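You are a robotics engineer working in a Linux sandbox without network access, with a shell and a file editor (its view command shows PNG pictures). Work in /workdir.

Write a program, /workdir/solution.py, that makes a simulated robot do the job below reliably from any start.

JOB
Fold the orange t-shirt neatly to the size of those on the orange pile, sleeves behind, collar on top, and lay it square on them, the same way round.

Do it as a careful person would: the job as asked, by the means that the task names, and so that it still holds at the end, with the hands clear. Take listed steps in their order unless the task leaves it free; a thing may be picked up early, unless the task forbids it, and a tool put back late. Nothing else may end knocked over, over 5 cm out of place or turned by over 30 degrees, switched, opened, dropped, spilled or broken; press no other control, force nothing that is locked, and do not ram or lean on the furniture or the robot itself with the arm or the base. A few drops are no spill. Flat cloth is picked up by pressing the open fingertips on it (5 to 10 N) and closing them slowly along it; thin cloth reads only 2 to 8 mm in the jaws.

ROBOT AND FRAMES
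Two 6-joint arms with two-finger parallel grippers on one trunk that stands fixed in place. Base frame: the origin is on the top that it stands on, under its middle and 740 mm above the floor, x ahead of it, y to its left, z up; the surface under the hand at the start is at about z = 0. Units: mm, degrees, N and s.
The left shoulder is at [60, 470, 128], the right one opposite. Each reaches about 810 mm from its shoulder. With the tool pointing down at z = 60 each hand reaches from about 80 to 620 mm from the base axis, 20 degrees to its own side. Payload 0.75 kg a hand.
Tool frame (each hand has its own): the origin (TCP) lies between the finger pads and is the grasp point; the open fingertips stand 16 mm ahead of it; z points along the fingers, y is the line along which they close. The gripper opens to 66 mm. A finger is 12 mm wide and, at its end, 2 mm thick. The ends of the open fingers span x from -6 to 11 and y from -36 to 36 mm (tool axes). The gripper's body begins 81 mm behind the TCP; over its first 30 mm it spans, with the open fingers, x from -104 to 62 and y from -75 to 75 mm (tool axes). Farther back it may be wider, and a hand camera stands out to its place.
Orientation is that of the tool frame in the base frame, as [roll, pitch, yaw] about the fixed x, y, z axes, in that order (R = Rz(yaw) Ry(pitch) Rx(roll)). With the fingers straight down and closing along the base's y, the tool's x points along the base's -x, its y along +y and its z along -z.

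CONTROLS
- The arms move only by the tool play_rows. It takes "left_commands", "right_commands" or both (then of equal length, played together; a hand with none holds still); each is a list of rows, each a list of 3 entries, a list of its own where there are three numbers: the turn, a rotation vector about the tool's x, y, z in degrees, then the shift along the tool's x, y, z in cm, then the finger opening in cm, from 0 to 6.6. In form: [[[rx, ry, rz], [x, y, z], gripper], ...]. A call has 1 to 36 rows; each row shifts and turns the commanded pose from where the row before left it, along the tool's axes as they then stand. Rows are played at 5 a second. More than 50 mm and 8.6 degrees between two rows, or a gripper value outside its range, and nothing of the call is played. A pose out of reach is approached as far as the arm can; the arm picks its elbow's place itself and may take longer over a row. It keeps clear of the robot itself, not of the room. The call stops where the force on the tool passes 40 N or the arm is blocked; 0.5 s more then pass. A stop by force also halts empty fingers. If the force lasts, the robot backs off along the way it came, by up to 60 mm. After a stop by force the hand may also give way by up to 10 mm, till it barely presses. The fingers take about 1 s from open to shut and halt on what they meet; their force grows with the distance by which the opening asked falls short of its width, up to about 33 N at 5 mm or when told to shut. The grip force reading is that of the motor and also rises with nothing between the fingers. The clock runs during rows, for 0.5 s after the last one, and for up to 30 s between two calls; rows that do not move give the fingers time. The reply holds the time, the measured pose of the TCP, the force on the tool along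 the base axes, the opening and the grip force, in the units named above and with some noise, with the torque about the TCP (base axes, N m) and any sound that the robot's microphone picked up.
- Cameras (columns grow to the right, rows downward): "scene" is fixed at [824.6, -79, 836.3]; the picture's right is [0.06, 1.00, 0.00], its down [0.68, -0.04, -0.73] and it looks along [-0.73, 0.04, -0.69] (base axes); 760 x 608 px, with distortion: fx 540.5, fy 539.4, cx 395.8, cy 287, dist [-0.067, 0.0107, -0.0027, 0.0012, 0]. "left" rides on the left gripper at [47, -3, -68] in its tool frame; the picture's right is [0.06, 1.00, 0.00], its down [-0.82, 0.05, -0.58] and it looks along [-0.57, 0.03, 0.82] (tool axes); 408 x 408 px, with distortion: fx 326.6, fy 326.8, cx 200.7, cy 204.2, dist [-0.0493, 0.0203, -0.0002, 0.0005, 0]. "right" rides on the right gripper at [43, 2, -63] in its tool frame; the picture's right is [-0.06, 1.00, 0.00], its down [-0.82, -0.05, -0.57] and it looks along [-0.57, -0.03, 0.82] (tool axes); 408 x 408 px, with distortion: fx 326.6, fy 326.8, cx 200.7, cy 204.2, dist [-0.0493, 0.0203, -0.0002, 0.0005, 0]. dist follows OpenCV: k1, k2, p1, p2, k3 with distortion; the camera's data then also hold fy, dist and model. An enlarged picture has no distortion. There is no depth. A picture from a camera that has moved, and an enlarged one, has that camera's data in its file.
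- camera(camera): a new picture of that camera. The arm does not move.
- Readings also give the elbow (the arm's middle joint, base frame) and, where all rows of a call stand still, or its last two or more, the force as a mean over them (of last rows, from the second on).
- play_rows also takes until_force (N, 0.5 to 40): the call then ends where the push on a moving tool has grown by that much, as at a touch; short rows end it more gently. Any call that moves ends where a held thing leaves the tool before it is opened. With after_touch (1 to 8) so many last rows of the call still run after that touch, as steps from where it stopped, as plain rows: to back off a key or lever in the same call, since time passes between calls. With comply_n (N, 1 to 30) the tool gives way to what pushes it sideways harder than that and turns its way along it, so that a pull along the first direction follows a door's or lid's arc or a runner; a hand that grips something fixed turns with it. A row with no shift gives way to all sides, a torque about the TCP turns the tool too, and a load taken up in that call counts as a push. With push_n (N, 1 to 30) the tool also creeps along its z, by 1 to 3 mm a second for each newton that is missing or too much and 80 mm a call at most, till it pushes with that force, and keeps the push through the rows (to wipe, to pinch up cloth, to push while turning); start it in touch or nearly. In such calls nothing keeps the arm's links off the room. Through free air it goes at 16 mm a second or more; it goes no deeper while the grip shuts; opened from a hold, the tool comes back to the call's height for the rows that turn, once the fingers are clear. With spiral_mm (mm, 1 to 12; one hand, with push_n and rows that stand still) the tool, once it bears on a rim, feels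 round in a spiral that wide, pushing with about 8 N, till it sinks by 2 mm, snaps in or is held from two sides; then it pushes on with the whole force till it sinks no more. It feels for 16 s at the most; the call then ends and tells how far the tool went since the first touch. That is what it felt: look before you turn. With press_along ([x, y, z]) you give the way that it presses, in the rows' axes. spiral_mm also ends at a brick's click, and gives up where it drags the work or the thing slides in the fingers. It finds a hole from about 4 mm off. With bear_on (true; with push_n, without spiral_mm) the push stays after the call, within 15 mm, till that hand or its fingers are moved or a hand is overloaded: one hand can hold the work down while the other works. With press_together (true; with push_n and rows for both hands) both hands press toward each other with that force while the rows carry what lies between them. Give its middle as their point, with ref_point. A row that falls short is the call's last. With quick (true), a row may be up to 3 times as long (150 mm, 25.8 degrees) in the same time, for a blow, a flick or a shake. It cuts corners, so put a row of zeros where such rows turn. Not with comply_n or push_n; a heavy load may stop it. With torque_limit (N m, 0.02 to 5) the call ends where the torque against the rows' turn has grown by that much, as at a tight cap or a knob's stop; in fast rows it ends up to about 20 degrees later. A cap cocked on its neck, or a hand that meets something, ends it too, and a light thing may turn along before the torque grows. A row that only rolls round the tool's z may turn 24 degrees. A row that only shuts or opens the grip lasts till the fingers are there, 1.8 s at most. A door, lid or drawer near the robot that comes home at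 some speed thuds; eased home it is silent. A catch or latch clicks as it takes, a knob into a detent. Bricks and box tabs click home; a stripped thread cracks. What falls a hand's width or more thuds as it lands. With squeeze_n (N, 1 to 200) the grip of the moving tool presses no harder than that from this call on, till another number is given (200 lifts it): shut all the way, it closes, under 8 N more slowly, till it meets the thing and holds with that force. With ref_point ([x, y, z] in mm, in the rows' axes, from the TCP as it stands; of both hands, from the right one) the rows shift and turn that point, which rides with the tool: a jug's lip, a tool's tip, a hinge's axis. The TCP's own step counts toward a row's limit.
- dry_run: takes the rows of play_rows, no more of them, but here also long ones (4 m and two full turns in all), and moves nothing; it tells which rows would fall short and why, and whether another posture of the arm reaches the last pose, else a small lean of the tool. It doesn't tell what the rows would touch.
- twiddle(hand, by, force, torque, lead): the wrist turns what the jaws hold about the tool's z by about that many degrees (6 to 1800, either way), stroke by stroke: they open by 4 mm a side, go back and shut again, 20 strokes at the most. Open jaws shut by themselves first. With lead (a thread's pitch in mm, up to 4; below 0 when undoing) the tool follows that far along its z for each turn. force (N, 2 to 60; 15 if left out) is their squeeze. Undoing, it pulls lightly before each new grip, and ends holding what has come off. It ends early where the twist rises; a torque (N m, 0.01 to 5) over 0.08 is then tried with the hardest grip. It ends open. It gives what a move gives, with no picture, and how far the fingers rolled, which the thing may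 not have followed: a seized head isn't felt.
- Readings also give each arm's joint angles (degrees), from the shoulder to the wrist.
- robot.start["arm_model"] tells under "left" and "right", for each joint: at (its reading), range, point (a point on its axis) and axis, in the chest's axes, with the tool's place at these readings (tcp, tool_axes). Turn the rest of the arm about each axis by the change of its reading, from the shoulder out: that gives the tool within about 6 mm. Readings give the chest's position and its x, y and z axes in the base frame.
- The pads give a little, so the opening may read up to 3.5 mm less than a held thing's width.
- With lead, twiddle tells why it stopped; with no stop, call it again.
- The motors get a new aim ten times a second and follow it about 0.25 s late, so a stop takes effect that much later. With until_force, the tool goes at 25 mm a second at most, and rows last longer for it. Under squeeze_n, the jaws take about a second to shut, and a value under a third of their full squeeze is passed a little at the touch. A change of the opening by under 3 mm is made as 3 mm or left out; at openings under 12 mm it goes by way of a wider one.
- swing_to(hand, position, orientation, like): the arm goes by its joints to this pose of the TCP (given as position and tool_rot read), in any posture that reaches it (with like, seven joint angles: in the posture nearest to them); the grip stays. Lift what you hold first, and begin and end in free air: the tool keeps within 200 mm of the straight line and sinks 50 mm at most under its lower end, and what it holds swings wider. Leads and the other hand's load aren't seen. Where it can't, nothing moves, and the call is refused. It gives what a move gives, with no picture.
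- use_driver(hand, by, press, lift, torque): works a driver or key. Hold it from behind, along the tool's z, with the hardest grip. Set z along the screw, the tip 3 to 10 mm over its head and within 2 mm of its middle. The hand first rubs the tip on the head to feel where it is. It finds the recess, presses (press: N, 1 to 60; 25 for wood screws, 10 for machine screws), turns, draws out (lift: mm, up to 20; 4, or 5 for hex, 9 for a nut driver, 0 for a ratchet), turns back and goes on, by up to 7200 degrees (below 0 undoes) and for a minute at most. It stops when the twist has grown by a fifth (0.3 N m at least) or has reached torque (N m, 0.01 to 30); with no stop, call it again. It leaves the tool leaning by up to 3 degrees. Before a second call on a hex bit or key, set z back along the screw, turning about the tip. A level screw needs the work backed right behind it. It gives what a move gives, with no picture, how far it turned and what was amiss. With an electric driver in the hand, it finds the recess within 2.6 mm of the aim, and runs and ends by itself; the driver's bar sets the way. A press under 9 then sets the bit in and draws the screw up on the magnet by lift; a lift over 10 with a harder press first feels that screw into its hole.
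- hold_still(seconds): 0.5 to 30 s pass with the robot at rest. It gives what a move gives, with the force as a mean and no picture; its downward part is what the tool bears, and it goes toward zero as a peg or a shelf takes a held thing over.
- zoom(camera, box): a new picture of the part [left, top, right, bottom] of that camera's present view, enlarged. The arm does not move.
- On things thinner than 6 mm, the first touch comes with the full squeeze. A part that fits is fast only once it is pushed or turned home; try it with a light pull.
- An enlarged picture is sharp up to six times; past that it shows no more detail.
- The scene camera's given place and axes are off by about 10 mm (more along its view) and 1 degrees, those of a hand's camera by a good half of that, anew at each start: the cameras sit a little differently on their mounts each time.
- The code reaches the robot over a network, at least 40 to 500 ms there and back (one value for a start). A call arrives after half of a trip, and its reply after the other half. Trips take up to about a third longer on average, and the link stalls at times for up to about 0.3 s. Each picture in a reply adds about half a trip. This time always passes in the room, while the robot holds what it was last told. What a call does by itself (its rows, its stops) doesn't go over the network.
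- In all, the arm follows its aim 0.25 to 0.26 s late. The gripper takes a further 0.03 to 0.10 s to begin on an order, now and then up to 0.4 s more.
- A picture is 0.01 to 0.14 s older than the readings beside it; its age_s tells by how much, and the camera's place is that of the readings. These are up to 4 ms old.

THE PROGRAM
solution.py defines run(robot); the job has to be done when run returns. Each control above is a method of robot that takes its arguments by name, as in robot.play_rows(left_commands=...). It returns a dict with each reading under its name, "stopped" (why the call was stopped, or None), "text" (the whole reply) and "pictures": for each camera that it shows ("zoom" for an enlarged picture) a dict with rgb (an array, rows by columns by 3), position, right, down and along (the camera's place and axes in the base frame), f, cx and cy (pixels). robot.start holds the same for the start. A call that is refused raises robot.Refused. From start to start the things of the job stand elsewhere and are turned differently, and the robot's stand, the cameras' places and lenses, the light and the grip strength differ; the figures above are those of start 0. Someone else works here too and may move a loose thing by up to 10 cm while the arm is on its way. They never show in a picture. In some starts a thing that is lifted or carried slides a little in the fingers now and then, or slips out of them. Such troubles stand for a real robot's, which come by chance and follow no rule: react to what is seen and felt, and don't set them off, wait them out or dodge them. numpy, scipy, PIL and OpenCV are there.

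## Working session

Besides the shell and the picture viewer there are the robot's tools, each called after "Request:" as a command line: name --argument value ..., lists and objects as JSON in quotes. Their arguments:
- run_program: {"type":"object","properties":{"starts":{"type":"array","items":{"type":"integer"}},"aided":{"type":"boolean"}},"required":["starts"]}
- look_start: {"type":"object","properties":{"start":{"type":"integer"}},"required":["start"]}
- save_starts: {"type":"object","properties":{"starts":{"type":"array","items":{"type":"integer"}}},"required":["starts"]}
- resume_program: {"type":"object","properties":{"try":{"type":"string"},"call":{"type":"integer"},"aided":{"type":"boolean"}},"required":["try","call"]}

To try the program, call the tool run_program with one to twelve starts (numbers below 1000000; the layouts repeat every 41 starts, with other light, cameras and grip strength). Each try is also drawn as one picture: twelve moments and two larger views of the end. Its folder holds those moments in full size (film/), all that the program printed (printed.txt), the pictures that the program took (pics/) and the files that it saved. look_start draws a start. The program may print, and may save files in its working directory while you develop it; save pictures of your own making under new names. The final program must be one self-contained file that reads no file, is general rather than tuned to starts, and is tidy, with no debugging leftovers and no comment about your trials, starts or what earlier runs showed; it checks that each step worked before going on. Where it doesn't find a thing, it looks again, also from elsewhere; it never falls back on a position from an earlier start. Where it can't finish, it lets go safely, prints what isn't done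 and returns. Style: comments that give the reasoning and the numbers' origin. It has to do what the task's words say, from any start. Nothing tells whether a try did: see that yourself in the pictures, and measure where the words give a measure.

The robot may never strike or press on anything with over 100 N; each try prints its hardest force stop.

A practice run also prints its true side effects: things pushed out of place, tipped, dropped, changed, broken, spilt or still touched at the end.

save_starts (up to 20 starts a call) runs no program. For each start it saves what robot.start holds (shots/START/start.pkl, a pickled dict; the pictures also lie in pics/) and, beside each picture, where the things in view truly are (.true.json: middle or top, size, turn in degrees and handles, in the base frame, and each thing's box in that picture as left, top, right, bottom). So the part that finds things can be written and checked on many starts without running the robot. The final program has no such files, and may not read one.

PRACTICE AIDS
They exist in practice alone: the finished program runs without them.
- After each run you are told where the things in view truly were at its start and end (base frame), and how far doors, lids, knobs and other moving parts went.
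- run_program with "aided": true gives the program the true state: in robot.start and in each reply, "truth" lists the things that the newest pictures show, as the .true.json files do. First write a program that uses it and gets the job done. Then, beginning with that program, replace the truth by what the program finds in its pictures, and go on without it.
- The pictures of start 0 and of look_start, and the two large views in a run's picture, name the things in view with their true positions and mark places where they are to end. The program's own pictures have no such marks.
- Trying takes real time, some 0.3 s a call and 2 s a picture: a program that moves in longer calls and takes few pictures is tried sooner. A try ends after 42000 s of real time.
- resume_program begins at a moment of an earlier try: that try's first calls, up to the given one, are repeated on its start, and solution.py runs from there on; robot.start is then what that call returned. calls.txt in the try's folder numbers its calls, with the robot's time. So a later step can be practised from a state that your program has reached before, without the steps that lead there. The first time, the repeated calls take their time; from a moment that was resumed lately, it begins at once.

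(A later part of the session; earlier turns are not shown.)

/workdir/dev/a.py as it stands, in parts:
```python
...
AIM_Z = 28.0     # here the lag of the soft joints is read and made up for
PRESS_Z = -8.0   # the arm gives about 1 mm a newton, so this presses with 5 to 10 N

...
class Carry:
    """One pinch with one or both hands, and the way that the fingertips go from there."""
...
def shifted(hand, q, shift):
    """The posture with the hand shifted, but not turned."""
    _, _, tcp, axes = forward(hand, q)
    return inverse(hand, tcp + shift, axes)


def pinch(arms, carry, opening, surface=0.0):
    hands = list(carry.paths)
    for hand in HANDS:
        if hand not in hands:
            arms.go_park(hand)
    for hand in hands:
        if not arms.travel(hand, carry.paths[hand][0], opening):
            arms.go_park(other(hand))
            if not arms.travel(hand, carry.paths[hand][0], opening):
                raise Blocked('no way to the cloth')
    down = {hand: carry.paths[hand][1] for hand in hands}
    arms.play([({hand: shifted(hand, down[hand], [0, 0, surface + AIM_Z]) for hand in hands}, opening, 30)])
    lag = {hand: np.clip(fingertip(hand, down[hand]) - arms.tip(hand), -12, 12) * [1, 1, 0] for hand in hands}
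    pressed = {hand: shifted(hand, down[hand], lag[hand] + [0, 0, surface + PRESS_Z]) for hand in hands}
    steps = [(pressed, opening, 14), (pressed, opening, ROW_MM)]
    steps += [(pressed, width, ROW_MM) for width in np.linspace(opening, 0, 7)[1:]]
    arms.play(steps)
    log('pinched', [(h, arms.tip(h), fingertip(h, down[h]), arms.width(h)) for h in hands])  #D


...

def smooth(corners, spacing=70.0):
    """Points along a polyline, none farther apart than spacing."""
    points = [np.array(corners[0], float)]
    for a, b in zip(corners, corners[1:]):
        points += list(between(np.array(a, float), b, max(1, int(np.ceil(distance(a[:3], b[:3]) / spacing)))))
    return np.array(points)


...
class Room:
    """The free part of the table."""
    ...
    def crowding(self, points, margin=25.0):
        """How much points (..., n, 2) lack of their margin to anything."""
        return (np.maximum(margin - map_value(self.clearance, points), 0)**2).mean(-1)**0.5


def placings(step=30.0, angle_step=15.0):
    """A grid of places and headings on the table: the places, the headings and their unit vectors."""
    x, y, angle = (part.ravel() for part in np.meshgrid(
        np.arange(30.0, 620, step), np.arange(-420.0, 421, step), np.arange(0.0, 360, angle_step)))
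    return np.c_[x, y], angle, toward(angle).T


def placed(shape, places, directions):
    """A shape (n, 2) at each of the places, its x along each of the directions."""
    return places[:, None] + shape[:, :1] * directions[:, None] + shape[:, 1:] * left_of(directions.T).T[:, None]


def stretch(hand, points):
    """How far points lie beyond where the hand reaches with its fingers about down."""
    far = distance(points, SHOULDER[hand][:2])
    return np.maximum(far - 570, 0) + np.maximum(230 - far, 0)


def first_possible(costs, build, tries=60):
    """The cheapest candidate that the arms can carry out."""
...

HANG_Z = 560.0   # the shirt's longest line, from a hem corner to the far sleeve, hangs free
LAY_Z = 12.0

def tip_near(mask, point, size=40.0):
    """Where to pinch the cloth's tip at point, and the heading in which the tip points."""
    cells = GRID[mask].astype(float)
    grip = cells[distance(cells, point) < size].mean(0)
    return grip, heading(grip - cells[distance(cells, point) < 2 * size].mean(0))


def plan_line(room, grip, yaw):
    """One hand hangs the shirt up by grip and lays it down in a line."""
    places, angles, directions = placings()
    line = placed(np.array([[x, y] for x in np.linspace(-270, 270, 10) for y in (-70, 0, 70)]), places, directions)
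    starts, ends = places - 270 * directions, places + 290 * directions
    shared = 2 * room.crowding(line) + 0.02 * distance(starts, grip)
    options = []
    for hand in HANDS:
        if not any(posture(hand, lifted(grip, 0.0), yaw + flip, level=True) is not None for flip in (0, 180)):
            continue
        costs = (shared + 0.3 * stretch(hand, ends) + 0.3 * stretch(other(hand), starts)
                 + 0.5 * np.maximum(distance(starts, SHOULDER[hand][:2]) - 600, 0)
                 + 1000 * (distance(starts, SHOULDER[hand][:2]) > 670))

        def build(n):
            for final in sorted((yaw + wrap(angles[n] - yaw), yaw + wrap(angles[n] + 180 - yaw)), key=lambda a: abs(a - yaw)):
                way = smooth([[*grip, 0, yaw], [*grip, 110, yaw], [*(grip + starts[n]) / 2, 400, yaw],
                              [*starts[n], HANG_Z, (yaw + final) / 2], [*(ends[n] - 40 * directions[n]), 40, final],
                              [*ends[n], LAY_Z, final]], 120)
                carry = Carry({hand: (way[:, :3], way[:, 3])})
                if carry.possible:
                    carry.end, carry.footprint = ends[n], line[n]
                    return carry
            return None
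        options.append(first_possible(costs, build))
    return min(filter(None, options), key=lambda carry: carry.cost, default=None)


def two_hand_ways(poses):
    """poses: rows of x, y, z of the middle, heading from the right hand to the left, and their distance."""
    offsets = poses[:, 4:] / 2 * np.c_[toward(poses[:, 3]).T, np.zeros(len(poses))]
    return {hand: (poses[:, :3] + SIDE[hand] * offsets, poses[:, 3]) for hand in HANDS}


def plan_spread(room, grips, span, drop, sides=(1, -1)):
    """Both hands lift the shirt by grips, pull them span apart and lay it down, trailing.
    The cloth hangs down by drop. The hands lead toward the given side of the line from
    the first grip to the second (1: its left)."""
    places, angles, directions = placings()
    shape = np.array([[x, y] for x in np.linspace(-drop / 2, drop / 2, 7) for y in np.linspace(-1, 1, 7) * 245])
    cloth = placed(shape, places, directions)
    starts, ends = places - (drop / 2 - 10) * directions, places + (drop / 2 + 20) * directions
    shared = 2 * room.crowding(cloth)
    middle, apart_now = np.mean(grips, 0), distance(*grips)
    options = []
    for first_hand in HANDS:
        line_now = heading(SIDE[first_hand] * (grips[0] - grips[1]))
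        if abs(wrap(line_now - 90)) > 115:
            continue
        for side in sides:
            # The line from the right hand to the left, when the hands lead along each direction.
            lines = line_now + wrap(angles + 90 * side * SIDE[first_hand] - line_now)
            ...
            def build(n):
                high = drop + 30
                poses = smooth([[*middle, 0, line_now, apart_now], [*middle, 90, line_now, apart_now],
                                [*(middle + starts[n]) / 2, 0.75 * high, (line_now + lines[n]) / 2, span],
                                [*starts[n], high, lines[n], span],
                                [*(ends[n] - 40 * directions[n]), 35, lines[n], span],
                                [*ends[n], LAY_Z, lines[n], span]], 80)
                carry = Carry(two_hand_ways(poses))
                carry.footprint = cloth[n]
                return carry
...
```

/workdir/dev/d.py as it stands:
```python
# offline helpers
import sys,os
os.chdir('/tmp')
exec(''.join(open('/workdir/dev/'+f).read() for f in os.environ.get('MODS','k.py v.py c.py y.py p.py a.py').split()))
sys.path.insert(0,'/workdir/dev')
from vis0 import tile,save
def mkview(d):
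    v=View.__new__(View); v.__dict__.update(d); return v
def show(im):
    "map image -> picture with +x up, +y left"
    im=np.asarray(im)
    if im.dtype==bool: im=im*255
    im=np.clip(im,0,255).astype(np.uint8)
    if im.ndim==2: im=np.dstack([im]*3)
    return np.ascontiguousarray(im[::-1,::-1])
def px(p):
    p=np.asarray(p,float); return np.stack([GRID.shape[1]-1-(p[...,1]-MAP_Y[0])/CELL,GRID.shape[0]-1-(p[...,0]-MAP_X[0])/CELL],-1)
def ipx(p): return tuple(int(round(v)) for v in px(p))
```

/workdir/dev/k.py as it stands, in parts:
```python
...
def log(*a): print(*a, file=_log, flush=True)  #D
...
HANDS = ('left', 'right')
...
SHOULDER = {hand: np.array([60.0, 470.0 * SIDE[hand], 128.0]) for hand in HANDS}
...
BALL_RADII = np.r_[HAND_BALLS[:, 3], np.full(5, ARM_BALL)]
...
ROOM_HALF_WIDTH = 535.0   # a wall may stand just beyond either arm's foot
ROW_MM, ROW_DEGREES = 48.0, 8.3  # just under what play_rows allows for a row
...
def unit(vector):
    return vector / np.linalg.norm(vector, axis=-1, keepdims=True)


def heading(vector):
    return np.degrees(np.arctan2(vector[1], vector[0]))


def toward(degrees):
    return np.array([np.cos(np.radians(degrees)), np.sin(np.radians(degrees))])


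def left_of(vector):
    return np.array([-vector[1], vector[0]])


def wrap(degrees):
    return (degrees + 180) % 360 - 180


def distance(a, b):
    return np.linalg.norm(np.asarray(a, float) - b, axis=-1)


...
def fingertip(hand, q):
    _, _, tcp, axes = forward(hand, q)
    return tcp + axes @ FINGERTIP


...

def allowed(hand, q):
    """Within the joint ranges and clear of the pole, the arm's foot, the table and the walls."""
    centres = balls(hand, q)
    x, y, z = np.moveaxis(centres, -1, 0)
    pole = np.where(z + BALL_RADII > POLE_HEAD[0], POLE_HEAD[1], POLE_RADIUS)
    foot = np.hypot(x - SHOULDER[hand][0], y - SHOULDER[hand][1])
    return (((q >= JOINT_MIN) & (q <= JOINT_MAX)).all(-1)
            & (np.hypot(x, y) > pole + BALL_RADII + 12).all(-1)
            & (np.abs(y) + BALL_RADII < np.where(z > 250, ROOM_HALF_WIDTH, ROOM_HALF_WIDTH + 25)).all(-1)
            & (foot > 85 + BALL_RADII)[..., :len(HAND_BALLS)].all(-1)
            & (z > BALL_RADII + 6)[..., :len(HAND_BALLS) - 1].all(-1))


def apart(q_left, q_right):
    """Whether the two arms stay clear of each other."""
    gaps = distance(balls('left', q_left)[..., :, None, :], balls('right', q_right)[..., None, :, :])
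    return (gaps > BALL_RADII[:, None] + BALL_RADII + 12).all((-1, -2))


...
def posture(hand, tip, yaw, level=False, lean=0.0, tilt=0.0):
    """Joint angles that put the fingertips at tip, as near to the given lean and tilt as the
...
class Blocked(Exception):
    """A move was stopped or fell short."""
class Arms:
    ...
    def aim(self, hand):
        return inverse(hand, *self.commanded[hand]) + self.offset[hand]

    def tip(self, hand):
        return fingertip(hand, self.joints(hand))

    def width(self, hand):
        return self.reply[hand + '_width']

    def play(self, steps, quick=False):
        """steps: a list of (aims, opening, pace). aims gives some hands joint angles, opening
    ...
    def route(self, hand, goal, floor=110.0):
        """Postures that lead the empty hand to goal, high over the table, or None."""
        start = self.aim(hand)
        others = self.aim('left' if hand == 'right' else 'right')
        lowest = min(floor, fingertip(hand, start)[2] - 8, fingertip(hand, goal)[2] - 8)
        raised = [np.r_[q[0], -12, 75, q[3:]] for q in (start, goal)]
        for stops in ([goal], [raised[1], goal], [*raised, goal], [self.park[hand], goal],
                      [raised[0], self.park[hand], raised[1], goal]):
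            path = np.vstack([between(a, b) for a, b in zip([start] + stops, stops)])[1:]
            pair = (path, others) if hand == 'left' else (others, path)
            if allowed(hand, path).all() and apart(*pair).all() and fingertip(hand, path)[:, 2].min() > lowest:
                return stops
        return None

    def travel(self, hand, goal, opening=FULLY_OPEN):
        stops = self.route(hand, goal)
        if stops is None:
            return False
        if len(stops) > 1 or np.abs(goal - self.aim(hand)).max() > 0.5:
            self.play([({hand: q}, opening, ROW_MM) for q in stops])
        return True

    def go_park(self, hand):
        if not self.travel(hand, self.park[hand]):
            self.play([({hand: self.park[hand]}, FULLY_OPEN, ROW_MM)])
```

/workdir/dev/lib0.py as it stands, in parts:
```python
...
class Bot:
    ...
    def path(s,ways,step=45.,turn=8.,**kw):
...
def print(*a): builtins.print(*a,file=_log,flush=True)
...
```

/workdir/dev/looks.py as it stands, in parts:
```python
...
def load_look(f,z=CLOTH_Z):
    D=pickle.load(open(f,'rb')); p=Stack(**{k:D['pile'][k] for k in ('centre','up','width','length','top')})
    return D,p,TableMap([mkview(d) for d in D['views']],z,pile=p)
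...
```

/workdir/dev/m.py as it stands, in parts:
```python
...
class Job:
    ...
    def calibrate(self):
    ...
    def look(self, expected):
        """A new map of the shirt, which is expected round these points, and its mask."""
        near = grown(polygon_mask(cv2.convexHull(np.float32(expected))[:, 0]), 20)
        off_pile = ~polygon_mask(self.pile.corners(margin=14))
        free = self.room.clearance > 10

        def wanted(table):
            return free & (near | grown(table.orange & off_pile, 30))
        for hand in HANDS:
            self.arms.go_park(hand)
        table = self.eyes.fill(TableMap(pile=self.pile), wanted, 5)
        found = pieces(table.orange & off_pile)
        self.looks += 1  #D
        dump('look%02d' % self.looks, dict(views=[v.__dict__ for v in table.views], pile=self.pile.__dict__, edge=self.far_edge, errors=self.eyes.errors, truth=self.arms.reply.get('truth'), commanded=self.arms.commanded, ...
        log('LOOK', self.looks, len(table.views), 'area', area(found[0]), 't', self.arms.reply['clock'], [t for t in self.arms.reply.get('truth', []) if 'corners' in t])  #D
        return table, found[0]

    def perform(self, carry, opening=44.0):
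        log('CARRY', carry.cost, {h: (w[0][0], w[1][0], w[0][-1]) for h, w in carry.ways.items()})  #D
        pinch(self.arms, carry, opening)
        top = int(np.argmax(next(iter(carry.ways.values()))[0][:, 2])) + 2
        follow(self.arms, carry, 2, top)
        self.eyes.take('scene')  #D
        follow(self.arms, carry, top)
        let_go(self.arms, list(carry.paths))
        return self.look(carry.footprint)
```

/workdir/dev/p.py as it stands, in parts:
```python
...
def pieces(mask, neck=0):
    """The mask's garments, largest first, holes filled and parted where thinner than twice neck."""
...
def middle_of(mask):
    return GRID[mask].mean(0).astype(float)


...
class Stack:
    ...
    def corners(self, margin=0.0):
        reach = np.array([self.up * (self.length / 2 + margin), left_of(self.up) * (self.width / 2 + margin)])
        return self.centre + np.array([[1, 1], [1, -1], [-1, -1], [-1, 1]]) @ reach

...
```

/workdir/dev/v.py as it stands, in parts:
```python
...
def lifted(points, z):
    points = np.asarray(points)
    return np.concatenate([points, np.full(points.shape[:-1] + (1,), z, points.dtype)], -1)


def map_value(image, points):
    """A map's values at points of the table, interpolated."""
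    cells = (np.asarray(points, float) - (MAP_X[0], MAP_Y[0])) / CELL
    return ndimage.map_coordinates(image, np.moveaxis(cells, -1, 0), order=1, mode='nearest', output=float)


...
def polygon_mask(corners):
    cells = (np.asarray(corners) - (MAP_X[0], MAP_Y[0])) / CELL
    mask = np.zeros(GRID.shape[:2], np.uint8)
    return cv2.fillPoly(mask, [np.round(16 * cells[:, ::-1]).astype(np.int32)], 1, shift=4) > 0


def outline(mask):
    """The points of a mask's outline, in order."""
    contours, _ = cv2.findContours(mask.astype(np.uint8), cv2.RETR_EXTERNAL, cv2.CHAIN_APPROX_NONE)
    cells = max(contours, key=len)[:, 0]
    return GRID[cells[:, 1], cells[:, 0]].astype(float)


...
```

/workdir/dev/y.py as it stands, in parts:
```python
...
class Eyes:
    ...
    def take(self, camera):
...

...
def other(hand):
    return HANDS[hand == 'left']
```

View /tmp/a.png

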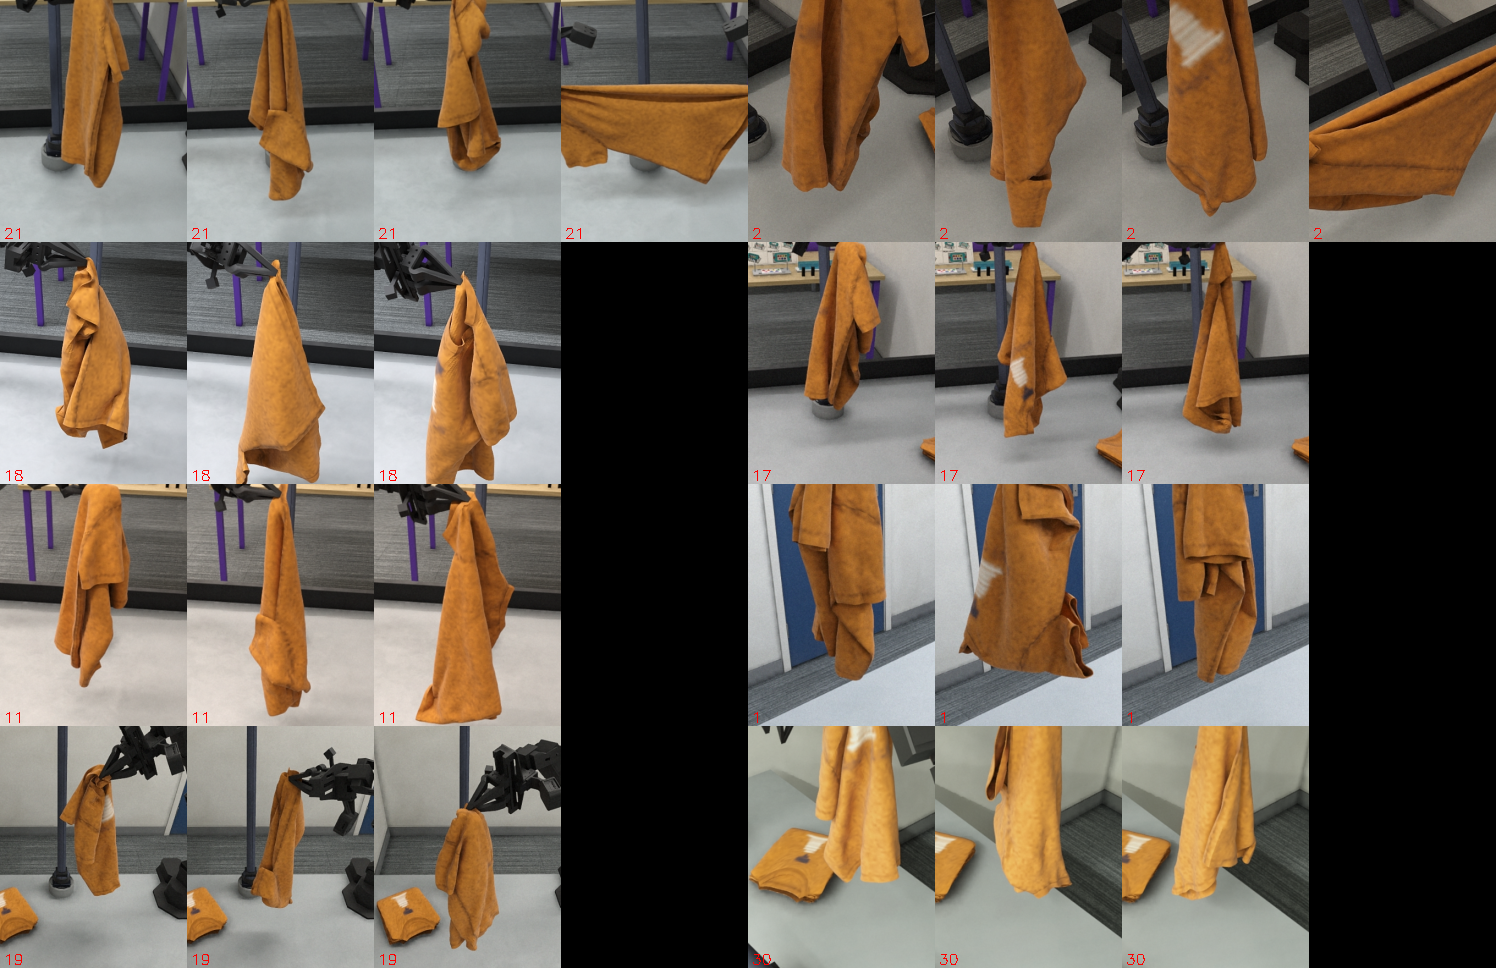

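```bash
cd /workdir/dev; for s in 18 1 19 30; do grep -E "CARRY|length" ../runs/009_start$s/log.txt | tail -2 | cut -c1-300; done; grep -h pinched ../runs/009_*/log.txt | sed 's/array//g' | cut -c1-200 | head -50; python - <<'EOF'
exec(open('/workdir/dev/looks.py').read().split("if __name__")[0])
for st in (18,1,19,30):
    D,p,T=load_look(f'/workdir/runs/009_start{st}/look04.pkl')
    mask=pieces(T.orange&~polygon_mask(p.corners(14)))[0]
    points = outline(mask)[::3]
    far = distance(points[:, None], points); i, j = np.unravel_index(far.argmax(), far.shape)
    grips = [tip_near(mask, points[n])[0] for n in (i, j)]
    print(st,grips,[[round(float(distance(g,SHOULDER[h][:2]))) for h in HANDS] for g in grips])
EOF
```

```text
length 434.1658669218482
CARRY 30.31752982785352 {'left': (array([ 342.1, -130.5,    0. ]), np.float64(96.59712034531553), array([510., 270.,  12.])), 'right': (array([ 387.1, -519.6,    0. ]), np.float64(96.59712034531553), array([ 510., -210.,   12.]))}
CARRY 11.695762226523751 {'right': (array([ 478.9, -215.4,    0. ]), np.float64(43.28522289816956), array([ 390., -530.,   12.]))}
length 364.33501067012486
CARRY 9.859646792805139 {'left': (array([368.4, 234.7,   0. ]), np.float64(-129.09122644144747), array([595. , 491.1,  12. ]))}
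length 395.23663797780694
CARRY 9.283794228344583 {'right': (array([ 294.3, -139.6,    0. ]), np.float64(109.90586117513486), array([ 300., -530.,   12.]))}
length 458.21392383907323
pinched [('left', ([272.4,  21.5,   3.1]), ([266. ,  24.1,  -0. ]), 5.5)]
pinched [('left', ([324.4, 136.8,   3.5]), ([323.6, 141. ,  -0. ]), 7.0)]
pinched [('right', ([331.5,  50.6,   4.1]), ([328.9,  47.5,  -0. ]), 7.0)]
pinched [('right', ([ 470.5, -107.9,    6.3]), ([ 469.8, -113.4,   -0. ]), 7.0)]
pinched [('right', ([ 486.2, -216.3,    7.6]), ([ 478.9, -215.4,    0. ]), 7.8)]
pinched [('right', ([331.9,  16.1,   4.6]), ([329. ,  14.1,  -0. ]), 8.1)]
pinched [('right', ([ 359.7, -145.1,    4.4]), ([ 359., -149.,    0.]), 3.2)]
pinched [('right', ([ 389.8, -109. ,    4.5]), ([ 391.2, -116.1,    0. ]), 6.7)]
pinched [('right', ([290. , -61.4,  -0.1]), ([286.9, -64.6,   0. ]), 6.7)]
pinched [('right', ([ 331.9, -199.7,    1.9]), ([ 329.4, -203.9,   -0. ]), 3.5)]
pinched [('right', ([ 313.9, -118.5,   -1.5]), ([ 320.7, -116.3,    0. ]), 3.5)]
pinched [('right', ([310.1, -61.1,   3.5]), ([311.2, -65.8,  -0. ]), 2.7)]
pinched [('right', ([341.6, -83.6,   2.5]), ([345.1, -89.9,   0. ]), 5.9)]
pinched [('right', ([ 381.2, -133.4,    2.5]), ([ 382.7, -136.1,    0. ]), 6.2)]
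pinched [('left', ([215.4, 206.2,   2.6]), ([211.5, 207.3,   0. ]), 4.2)]
pinched [('left', ([305.9, 246.5,   4. ]), ([298.1, 250.2,  -0. ]), 8.5)]
pinched [('left', ([374.4, 231.4,   3.3]), ([368.4, 234.7,   0. ]), 7.0)]
pinched [('right', ([272.6,  21.1,   2.7]), ([270.1,  19.9,   0. ]), 5.4)]
pinched [('right', ([ 307.1, -138.8,    3.1]), ([ 308.2, -143.6,    0. ]), 4.8)]
pinched [('right', ([ 304.5, -140.7,    3.9]), ([ 302.1, -142. ,   -0. ]), 7.1)]
pinched [('left', ([ 300.1, -210.1,    6.2]), ([ 297.2, -202.8,   -0. ]), 3.1), ('right', ([ 526.4, -522.6,    3.7]), ([ 519.8, -526.1,    0. ]), 6.5)]
pinched [('right', ([235.5,  53.1,   2.7]), ([231.5,  51.5,  -0. ]), 7.4)]
pinched [('right', ([ 318.5, -111.4,    2.2]), ([ 313.1, -115.1,    0. ]), 6.5)]
pinched [('right', ([ 298.4, -164.9,    4.5]), ([ 293.7, -168.5,   -0. ]), 7.4)]
pinched [('left', ([ 282. , -208.5,    6.4]), ([ 271. , -203.6,   -0. ]), 3.4), ('right', ([ 523.7, -529.6,    4.3]), ([ 516.2, -524.1,   -0. ]), 6.2)]
pinched [('left', ([355.2, 133.6,   3.2]), ([347.9, 133.7,   0. ]), 7.1), ('right', ([ 554.7, -197.3,    0.8]), ([ 553.2, -198. ,   -0. ]), 3.4)]
pinched [('right', ([113.4, -55.3,   1.5]), ([111.2, -56.7,   0. ]), 6.3)]
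pinched [('right', ([279.2, -92.5,   1.2]), ([279.4, -95.8,   0. ]), 7.8)]
pinched [('right', ([ 295.7, -135.1,    2.1]), ([ 294.3, -139.6,   -0. ]), 7.2)]
pinched [('right', ([141.3,  15.2,   3.7]), ([139.8,  12.9,  -0. ]), 5.5)]
pinched [('right', ([244.1, -99.5,   3.1]), ([ 243.9, -102.2,    0. ]), 3.0)]
18 [array([ 387.1, -519.6]), array([ 342.1, -130.5])] [[1042, 331], [663, 441]]
1 [array([ 338. , -505.1]), array([ 465.4, -206. ])] [[1014, 280], [788, 484]]
19 [array([482. , 188.7]), array([616.7, 514.7])] [[507, 782], [558, 1131]]
30 [array([ 296.9, -568.6]), array([ 238.9, -155.4])] [[1065, 257], [650, 362]]
```

```bash
cd /workdir/dev; python - <<'EOF'
s=open('a.py').read()
a=s.index('def pinch('); b=s.index('def smooth(')
s=s[:a]+'''def hover(arms, carry, opening):
    hands = list(carry.paths)
    for hand in HANDS:
        if hand not in hands:
            arms.go_park(hand)
    for order in (hands, hands[::-1]):
        if all(arms.travel(hand, carry.paths[hand][0], opening) for hand in order):
            return
        for hand in HANDS:
            arms.go_park(hand)
    raise Blocked('no way to the cloth')


def stirred(postures, number):
    """The postures, shifted by a hair. A row that only works the fingers would wait for them."""
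    return {hand: shifted(hand, q, [0, 0, 0.15 * (number % 2)]) for hand, q in postures.items()}


def pinch(arms, carry, opening, surface=0.0):
    hover(arms, carry, opening)
    down = {hand: path[1] for hand, path in carry.paths.items()}
    over = {hand: shifted(hand, q, [0, 0, surface + AIM_Z]) for hand, q in down.items()}
    arms.play([(over, opening, 30)])
    pressed = {}
    for hand, q in down.items():
        lag = np.clip(fingertip(hand, over[hand]) - arms.tip(hand), -10, 10)
        pressed[hand] = shifted(hand, q, lag + [0, 0, surface + PRESS_Z])
    # Under 12 mm the fingers would go by way of a wider opening, so they shut from there at once.
    widths = [opening, *np.arange(opening - 5, 12.5, -5), 0, 0, 0, 0]
    arms.play([(pressed, opening, 14)] + [(stirred(pressed, i + 1), width, ROW_MM) for i, width in enumerate(widths)])
    log('pinched', [(h, arms.tip(h), fingertip(h, down[h]), arms.width(h)) for h in down])  #D


def follow(arms, carry, first=2, last=None, pace=ROW_MM):
    count = len(next(iter(carry.paths.values())))
    arms.play([({hand: path[i] for hand, path in carry.paths.items()}, None, pace) for i in range(first, last or count)])


def shake(arms, hands, way, times=2):
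    here = {hand: arms.aim(hand) for hand in hands}
    there = {hand: shifted(hand, q, way) for hand, q in here.items()}
    if all(allowed(hand, q) for hand, q in there.items()):
        arms.play([(there, None, 150), (there, None, 150), (here, None, 150), (here, None, 150)] * times, quick=True)


def let_go(arms, hands, opening=30.0):
    here = {hand: arms.aim(hand) for hand in hands}
    above = {}
    for hand in hands:
        raised = [shifted(hand, here[hand], [0, 0, rise]) for rise in (80, 55, 30)]
        above[hand] = next((q for q in raised if allowed(hand, q)), here[hand])
    arms.play([(stirred(here, i + 1), opening, ROW_MM) for i in range(4)] + [(above, opening, 25)])


'''+s[b:]
s=s.replace("PRESS_Z = -8.0   # the arm gives about 1 mm a newton, so this presses with 5 to 10 N","PRESS_Z = -4.0   # the cloth is met at 3 mm and the arm gives about 1 mm a newton: 5 to 10 N")
s=s.replace("HANG_Z = 560.0","HANG_Z = 535.0")
a=s.index('def plan_line('); b=s.index('def two_hand_ways(')
s=s[:a]+'''def plan_line(room, grip, yaw):
    """One hand hangs the shirt up by grip and lays it down in a line."""
    places, angles, directions = placings()
    line = placed(np.array([[x, y] for x in np.linspace(-260, 290, 10) for y in (-70, 0, 70)]), places, directions)
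    tails, ends = places - 260 * directions, places + 260 * directions
    shared = 2 * room.crowding(line) + 0.02 * distance(tails, grip) + 0.5 * np.maximum(np.abs(ends[:, 1]) - 430, 0)
    options = []
    for hand in HANDS:
        if not any(posture(hand, lifted(grip, 0.0), yaw + flip, level=True) is not None for flip in (0, 180)):
            continue
        # The run-up may come in at an angle, where the arm would not reach straight behind the line.
        bends = np.array([0.0, -35, 35, -70, 70])
        run_ups = tails - 150 * np.moveaxis(toward(angles + bends[:, None]), 0, -1)
        reaches = distance(run_ups, SHOULDER[hand][:2])
        run_up_costs = (0.05 * np.abs(bends)[:, None] + 0.3 * np.maximum(reaches - 620, 0) + 1000 * (reaches > 670)
                        + 0.2 * np.maximum(70 - map_value(room.to_things, run_ups), 0))
        starts = run_ups[run_up_costs.argmin(0), np.arange(len(angles))]
        costs = (shared + run_up_costs.min(0) + 0.3 * stretch(hand, ends)
                 + 0.3 * stretch(other(hand), tails + 70 * directions))

        def build(n):
            for final in sorted((yaw + wrap(angles[n] - yaw), yaw + wrap(angles[n] + 180 - yaw)), key=lambda a: abs(a - yaw)):
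                half = (yaw + final) / 2
                way = smooth([[*grip, 0, yaw], [*grip, 110, yaw], [*(grip + starts[n]) / 2, 400, yaw],
                              [*starts[n], HANG_Z, half], [*tails[n], HANG_Z - 40, half],
                              [*(tails[n] + 130 * directions[n]), HANG_Z - 120, half],
                              [*(ends[n] - 30 * directions[n]), 45, final], [*ends[n], LAY_Z, final]], 120)
                carry = Carry({hand: (way[:, :3], way[:, 3])})
                if carry.possible:
                    carry.end, carry.footprint, carry.direction = ends[n], line[n], directions[n]
                    return carry
            return None
        options.append(first_possible(costs, build))
    return min(filter(None, options), key=lambda carry: carry.cost, default=None)


'''+s[b:]
s=s.replace("starts, ends = places - (drop / 2 - 10) * directions, places + (drop / 2 + 20) * directions","starts, ends = places - (drop / 2 + 70) * directions, places + (drop / 2 - 20) * directions")
s=s.replace("    shared = 2 * room.crowding(cloth)\n","    shared = 2 * room.crowding(cloth) + 0.5 * np.maximum(40 - map_value(room.to_things, starts), 0)\n")
s=s.replace('''                high = drop + 30
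''','''                high = drop + 10
''')
s=s.replace('''                                [*starts[n], high, lines[n], span],
                                [*(ends[n] - 40 * directions[n]), 35, lines[n], span],''','''                                [*starts[n], high, lines[n], span],
                                [*(starts[n] + 130 * directions[n]), high - 70, lines[n], span],
                                [*(ends[n] - 30 * directions[n]), 40, lines[n], span],''')
s=s.replace("carry.footprint = cloth[n]","carry.footprint, carry.direction = cloth[n], directions[n]")
open('a.py','w').write(s)

s=open('k.py').read()
s=s.replace('''def allowed(hand, q):''','''def allowed(hand, q, leeway=0.0):''')
s=s.replace("(np.abs(y) + BALL_RADII < np.where(z > 250, ROOM_HALF_WIDTH, ROOM_HALF_WIDTH + 25)).all(-1)","(np.abs(y) + BALL_RADII < ROOM_HALF_WIDTH + leeway).all(-1)")
s=s.replace("if allowed(hand, path).all() and apart(*pair)","if allowed(hand, path, leeway=12).all() and apart(*pair)")
open('k.py','w').write(s)

s=open('m.py').read()
s=s.replace('''        self.eyes.take('scene')  #D
''','''        if self.shaking:
            shake(self.arms, list(carry.paths), lifted(60 * carry.direction, -70.0))
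        self.eyes.take('scene')  #D
''')
s=s.replace("        free = self.room.clearance > 10\n","        free = (self.room.to_things > 10) & (self.room.to_edge > -40)\n")
s=s.replace("clock=self.arms.reply['clock']))","clock=self.arms.reply['clock']))")
open('m.py','w').write(s)
EOF
cat > e6.py <<'EOF'


def ends_of(mask):
    points = outline(mask)[::3]
    far = distance(points[:, None], points); i, j = np.unravel_index(far.argmax(), far.shape)
    return points[i], points[j]


def attempt(job, carry):
    try:
        return job.perform(carry)
    except Blocked as e:
        log('BLOCKED', e)
        let_go(job.arms, list(carry.paths))
        return job.look(np.vstack([carry.footprint] + [w[0][:, :2] for w in carry.ways.values()]))


def run(robot):
    job = Job(robot)
    import os
    start = int(os.getcwd().split('start')[-1]) if 'start' in os.getcwd() else int(robot.start['left_position'][1])
    job.shaking = start % 2 == 0
    log('cwd', os.getcwd(), 'shaking', job.shaking)
    table, mask = job.look(job.calibrate())
    away = middle_of(mask)
    carry = None
    for k in range(4):
        points = outline(mask)
        grip, yaw = tip_near(mask, points[np.argmax(distance(points, away))])
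        carry = plan_line(job.room, grip, yaw)
        table, mask = attempt(job, carry)
        away = carry.end
        ends = ends_of(mask)
        log('length', distance(*ends))
        if distance(*ends) > 480:
            grips = [tip_near(mask, p)[0] for p in ends]
            carry = plan_spread(job.room, grips, distance(*grips) + 15, 320)
            if carry: break
    else:
        return
    table, mask = attempt(job, carry)
    ends = [carry.ways[h][0][-1][:2] for h in HANDS]
    points = outline(mask); u = unit(ends[1] - ends[0])
    far = points[np.argmax(np.abs((points - ends[0]) @ left_of(u)))]
    end = points[np.argmax(distance(points, far))]
    grips = [tip_near(mask, p)[0] for p in (far, end)]
    log('sleeves', grips, distance(*grips))
    carry = plan_spread(job.room, grips, max(distance(*grips), 440), 350)
    if carry: table, mask = attempt(job, carry)
EOF
./build.sh k.py v.py c.py y.py p.py a.py m.py e6.py
python - <<'EOF'
exec(open('/workdir/dev/looks.py').read().split("if __name__")[0])
for st in (0,8,11,33,1,2,18,21,17,12,19,30):
    D,p,T=load_look(f'/workdir/runs/009_start{st}/look01.pkl'); room=Room(p,D['edge'])
    mask=pieces(T.orange&~polygon_mask(p.corners(14)))[0]
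    pts=outline(mask); grip,yaw=tip_near(mask,pts[np.argmax(distance(pts,middle_of(mask)))])
    t=time.time(); c=plan_line(room,grip,yaw); print(st,D['edge'],grip,round(yaw),'%.1fs'%(time.time()-t),c and (round(c.cost),{h:(w[0][np.argmax(w[0][:,2])],w[0][-1]) for h,w in c.ways.items()}))
    if c:
        w=list(c.ways.values())[0][0]; grips=[w[-1][:2]-500*c.direction,w[-1][:2]]
        t=time.time(); c=plan_spread(room,grips,490,320); print('     ','%.1fs'%(time.time()-t),c and (round(c.cost),{h:(w[0][np.argmax(w[0][:,2])],w[0][-1]) for h,w in c.ways.items()}))
EOF
```

```text
1119 ../solution.py
0 634.0 [266.   24.1] -17 0.3s (13, {'right': (array([143.3,  84.2, 535. ]), array([ 427.3, -431.1,   12. ]))})
      0.2s (5, {'left': (array([190., 215., 330.]), array([560., 215.,  12.])), 'right': (array([ 190., -275.,  330.]), array([ 560., -275.,   12.]))})
8 492.0 [139.8  12.9] 169 1.6s (36, {'left': (array([550.1,  86.4, 535. ]), array([-15.2, 250. ,  12. ]))})
      0.1s (7, {'left': (array([530., 245., 330.]), array([160., 245.,  12.])), 'right': (array([ 530., -245.,  330.]), array([ 160., -245.,   12.]))})
11 590.0 [329.   14.1] 174 1.0s (13, {'right': (array([173.3,  84.2, 535. ]), array([ 457.3, -431.1,   12. ]))})
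      0.2s (4, {'left': (array([130., 245., 330.]), array([500., 245.,  12.])), 'right': (array([ 130., -245.,  330.]), array([ 500., -245.,   12.]))})
33 674.0 [202.5 149.5] -22 0.1s (10, {'left': (array([ 19.9, 146.4, 535. ]), array([585.2, 310. ,  12. ]))})
      0.1s (12, {'left': (array([283.3, 507.2, 330. ]), array([603.7, 322.2,  12. ])), 'right': (array([ 38.3,  82.8, 330. ]), array([ 358.7, -102.2,   12. ]))})
1 596.0 [328.9  47.5] -175 1.6s (13, {'right': (array([173.3,  84.2, 535. ]), array([ 457.3, -431.1,   12. ]))})
      0.2s (4, {'left': (array([160., 245., 330.]), array([530., 245.,  12.])), 'right': (array([ 160., -245.,  330.]), array([ 530., -245.,   12.]))})
2 584.0 [270.1  19.9] 163 1.2s (13, {'right': (array([143.3,  84.2, 535. ]), array([ 427.3, -431.1,   12. ]))})
      0.2s (11, {'left': (array([525.6, 147.1, 330. ]), array([168.2, 242.9,  12. ])), 'right': (array([ 398.8, -326.2,  330. ]), array([  41.4, -230.4,   12. ]))})
18 594.0 [311.2 -65.8] -104 1.5s (15, {'right': (array([173.3,  84.2, 535. ]), array([ 457.3, -431.1,   12. ]))})
      0.2s (4, {'left': (array([130., 245., 330.]), array([500., 245.,  12.])), 'right': (array([ 130., -245.,  330.]), array([ 500., -245.,   12.]))})
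21 590.0 [231.5  51.5] -178 1.9s (14, {'right': (array([173.3, 114.2, 535. ]), array([ 457.3, -401.1,   12. ]))})
      0.2s (4, {'left': (array([130., 245., 330.]), array([500., 245.,  12.])), 'right': (array([ 130., -245.,  330.]), array([ 500., -245.,   12.]))})
17 590.0 [286.9 -64.6] 144 1.0s (14, {'right': (array([143.3,  84.2, 535. ]), array([ 427.3, -431.1,   12. ]))})
      0.4s (12, {'left': (array([376.7, 117.2, 330. ]), array([ 56.3, -67.8,  12. ])), 'right': (array([ 621.7, -307.2,  330. ]), array([ 301.3, -492.2,   12. ]))})
12 640.0 [205.7 126.8] -8 0.3s (11, {'left': (array([-10.1, 146.4, 535. ]), array([555.2, 310. ,  12. ]))})
      0.1s (11, {'left': (array([283.3, 507.2, 330. ]), array([603.7, 322.2,  12. ])), 'right': (array([ 38.3,  82.8, 330. ]), array([ 358.7, -102.2,   12. ]))})
19 674.0 [211.5 207.3] 11 0.1s (12, {'left': (array([-10.1, 146.4, 535. ]), array([555.2, 310. ,  12. ]))})
      0.1s (9, {'left': (array([283.3, 507.2, 330. ]), array([603.7, 322.2,  12. ])), 'right': (array([ 38.3,  82.8, 330. ]), array([ 358.7, -102.2,   12. ]))})
30 438.0 [111.2 -56.7] 177 1.4s (48, {'left': (array([520.1,  56.4, 535. ]), array([-45.2, 220. ,  12. ]))})
      0.1s (31, {'left': (array([-110.,  185.,  330.]), array([260., 185.,  12.])), 'right': (array([-110., -305.,  330.]), array([ 260., -305.,   12.]))})
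```

```bash
cd /workdir/dev; python - <<'EOF'
s=open('a.py').read()
a=s.index("        def build(n):\n            for final"); b=s.index("        options.append(first_possible(costs, build))\n")
s=s[:a]+'''        def build(n):
            # Up high the arm reaches farthest with the hand in line with it.
            first, top, last = (heading(point - SHOULDER[hand][:2]) for point in (grip, starts[n], ends[n]))
            first, last = nearest_alike(yaw, first), nearest_alike(angles[n], last)
            way = smooth([[*grip, 0, first], [*grip, 110, first], [*(grip + starts[n]) / 2, 400, top],
                          [*starts[n], HANG_Z, top], [*tails[n], HANG_Z - 40, top],
                          [*(tails[n] + 130 * directions[n]), HANG_Z - 120, top],
                          [*(ends[n] - 30 * directions[n]), 45, last], [*ends[n], LAY_Z, last]], 120)
            carry = Carry({hand: (way[:, :3], way[:, 3])})
            carry.end, carry.footprint, carry.direction = ends[n], line[n], directions[n]
            return carry
'''+s[b:]
s=s.replace('''def tip_near(''','''def nearest_alike(yaw, wanted):
    """The jaws are alike both ways round: yaw or its opposite, whichever is nearer to wanted."""
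    return wanted + wrap(2 * (yaw - wanted)) / 2


def tip_near(''')
open('a.py','w').write(s)
EOF
./build.sh k.py v.py c.py y.py p.py a.py m.py e6.py
python - <<'EOF'
exec(open('/workdir/dev/looks.py').read().split("if __name__")[0])
for st in (0,8,11,33,1,2,18,21,17,12,19,30):
    D,p,T=load_look(f'/workdir/runs/009_start{st}/look01.pkl'); room=Room(p,D['edge'])
    mask=pieces(T.orange&~polygon_mask(p.corners(14)))[0]
    pts=outline(mask); grip,yaw=tip_near(mask,pts[np.argmax(distance(pts,middle_of(mask)))])
    t=time.time(); c=plan_line(room,grip,yaw); print(st,D['edge'],grip,round(yaw),'%.1fs'%(time.time()-t),c and (round(c.cost),{h:(w[0][np.argmax(w[0][:,2])],w[0][-1]) for h,w in c.ways.items()}))
EOF
```

```text
1123 ../solution.py
0 634.0 [266.   24.1] -17 0.3s (14, {'left': (array([112.3,  10.9, 535. ]), array([520. , 435.2,  12. ]))})
8 492.0 [139.8  12.9] 169 0.7s (26, {'right': (array([249. , 131.3, 535. ]), array([ 390., -440.,   12.]))})
11 590.0 [329.   14.1] 174 0.5s (13, {'right': (array([173.3,  84.2, 535. ]), array([ 457.3, -431.1,   12. ]))})
33 674.0 [202.5 149.5] -22 0.3s (14, {'left': (array([ 70.2,  89.5, 535. ]), array([573.8, 393.8,  12. ]))})
1 596.0 [328.9  47.5] -175 0.7s (13, {'right': (array([173.3,  84.2, 535. ]), array([ 457.3, -431.1,   12. ]))})
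2 584.0 [270.1  19.9] 163 0.6s (14, {'right': (array([173.3, 114.2, 535. ]), array([ 457.3, -401.1,   12. ]))})
18 594.0 [311.2 -65.8] -104 0.8s (14, {'right': (array([143.3,  84.2, 535. ]), array([ 427.3, -431.1,   12. ]))})
21 590.0 [231.5  51.5] -178 1.0s (15, {'right': (array([203.3,  84.2, 535. ]), array([ 487.3, -431.1,   12. ]))})
17 590.0 [286.9 -64.6] 144 0.5s (14, {'right': (array([143.3,  84.2, 535. ]), array([ 427.3, -431.1,   12. ]))})
12 640.0 [205.7 126.8] -8 0.5s (18, {'left': (array([142.3, -19.1, 535. ]), array([550. , 405.2,  12. ]))})
19 674.0 [211.5 207.3] 11 0.1s (11, {'left': (array([ 19.9, 146.4, 535. ]), array([585.2, 310. ,  12. ]))})
30 438.0 [111.2 -56.7] 177 0.7s (47, {'left': (array([520.1,  56.4, 535. ]), array([-45.2, 220. ,  12. ]))})
```

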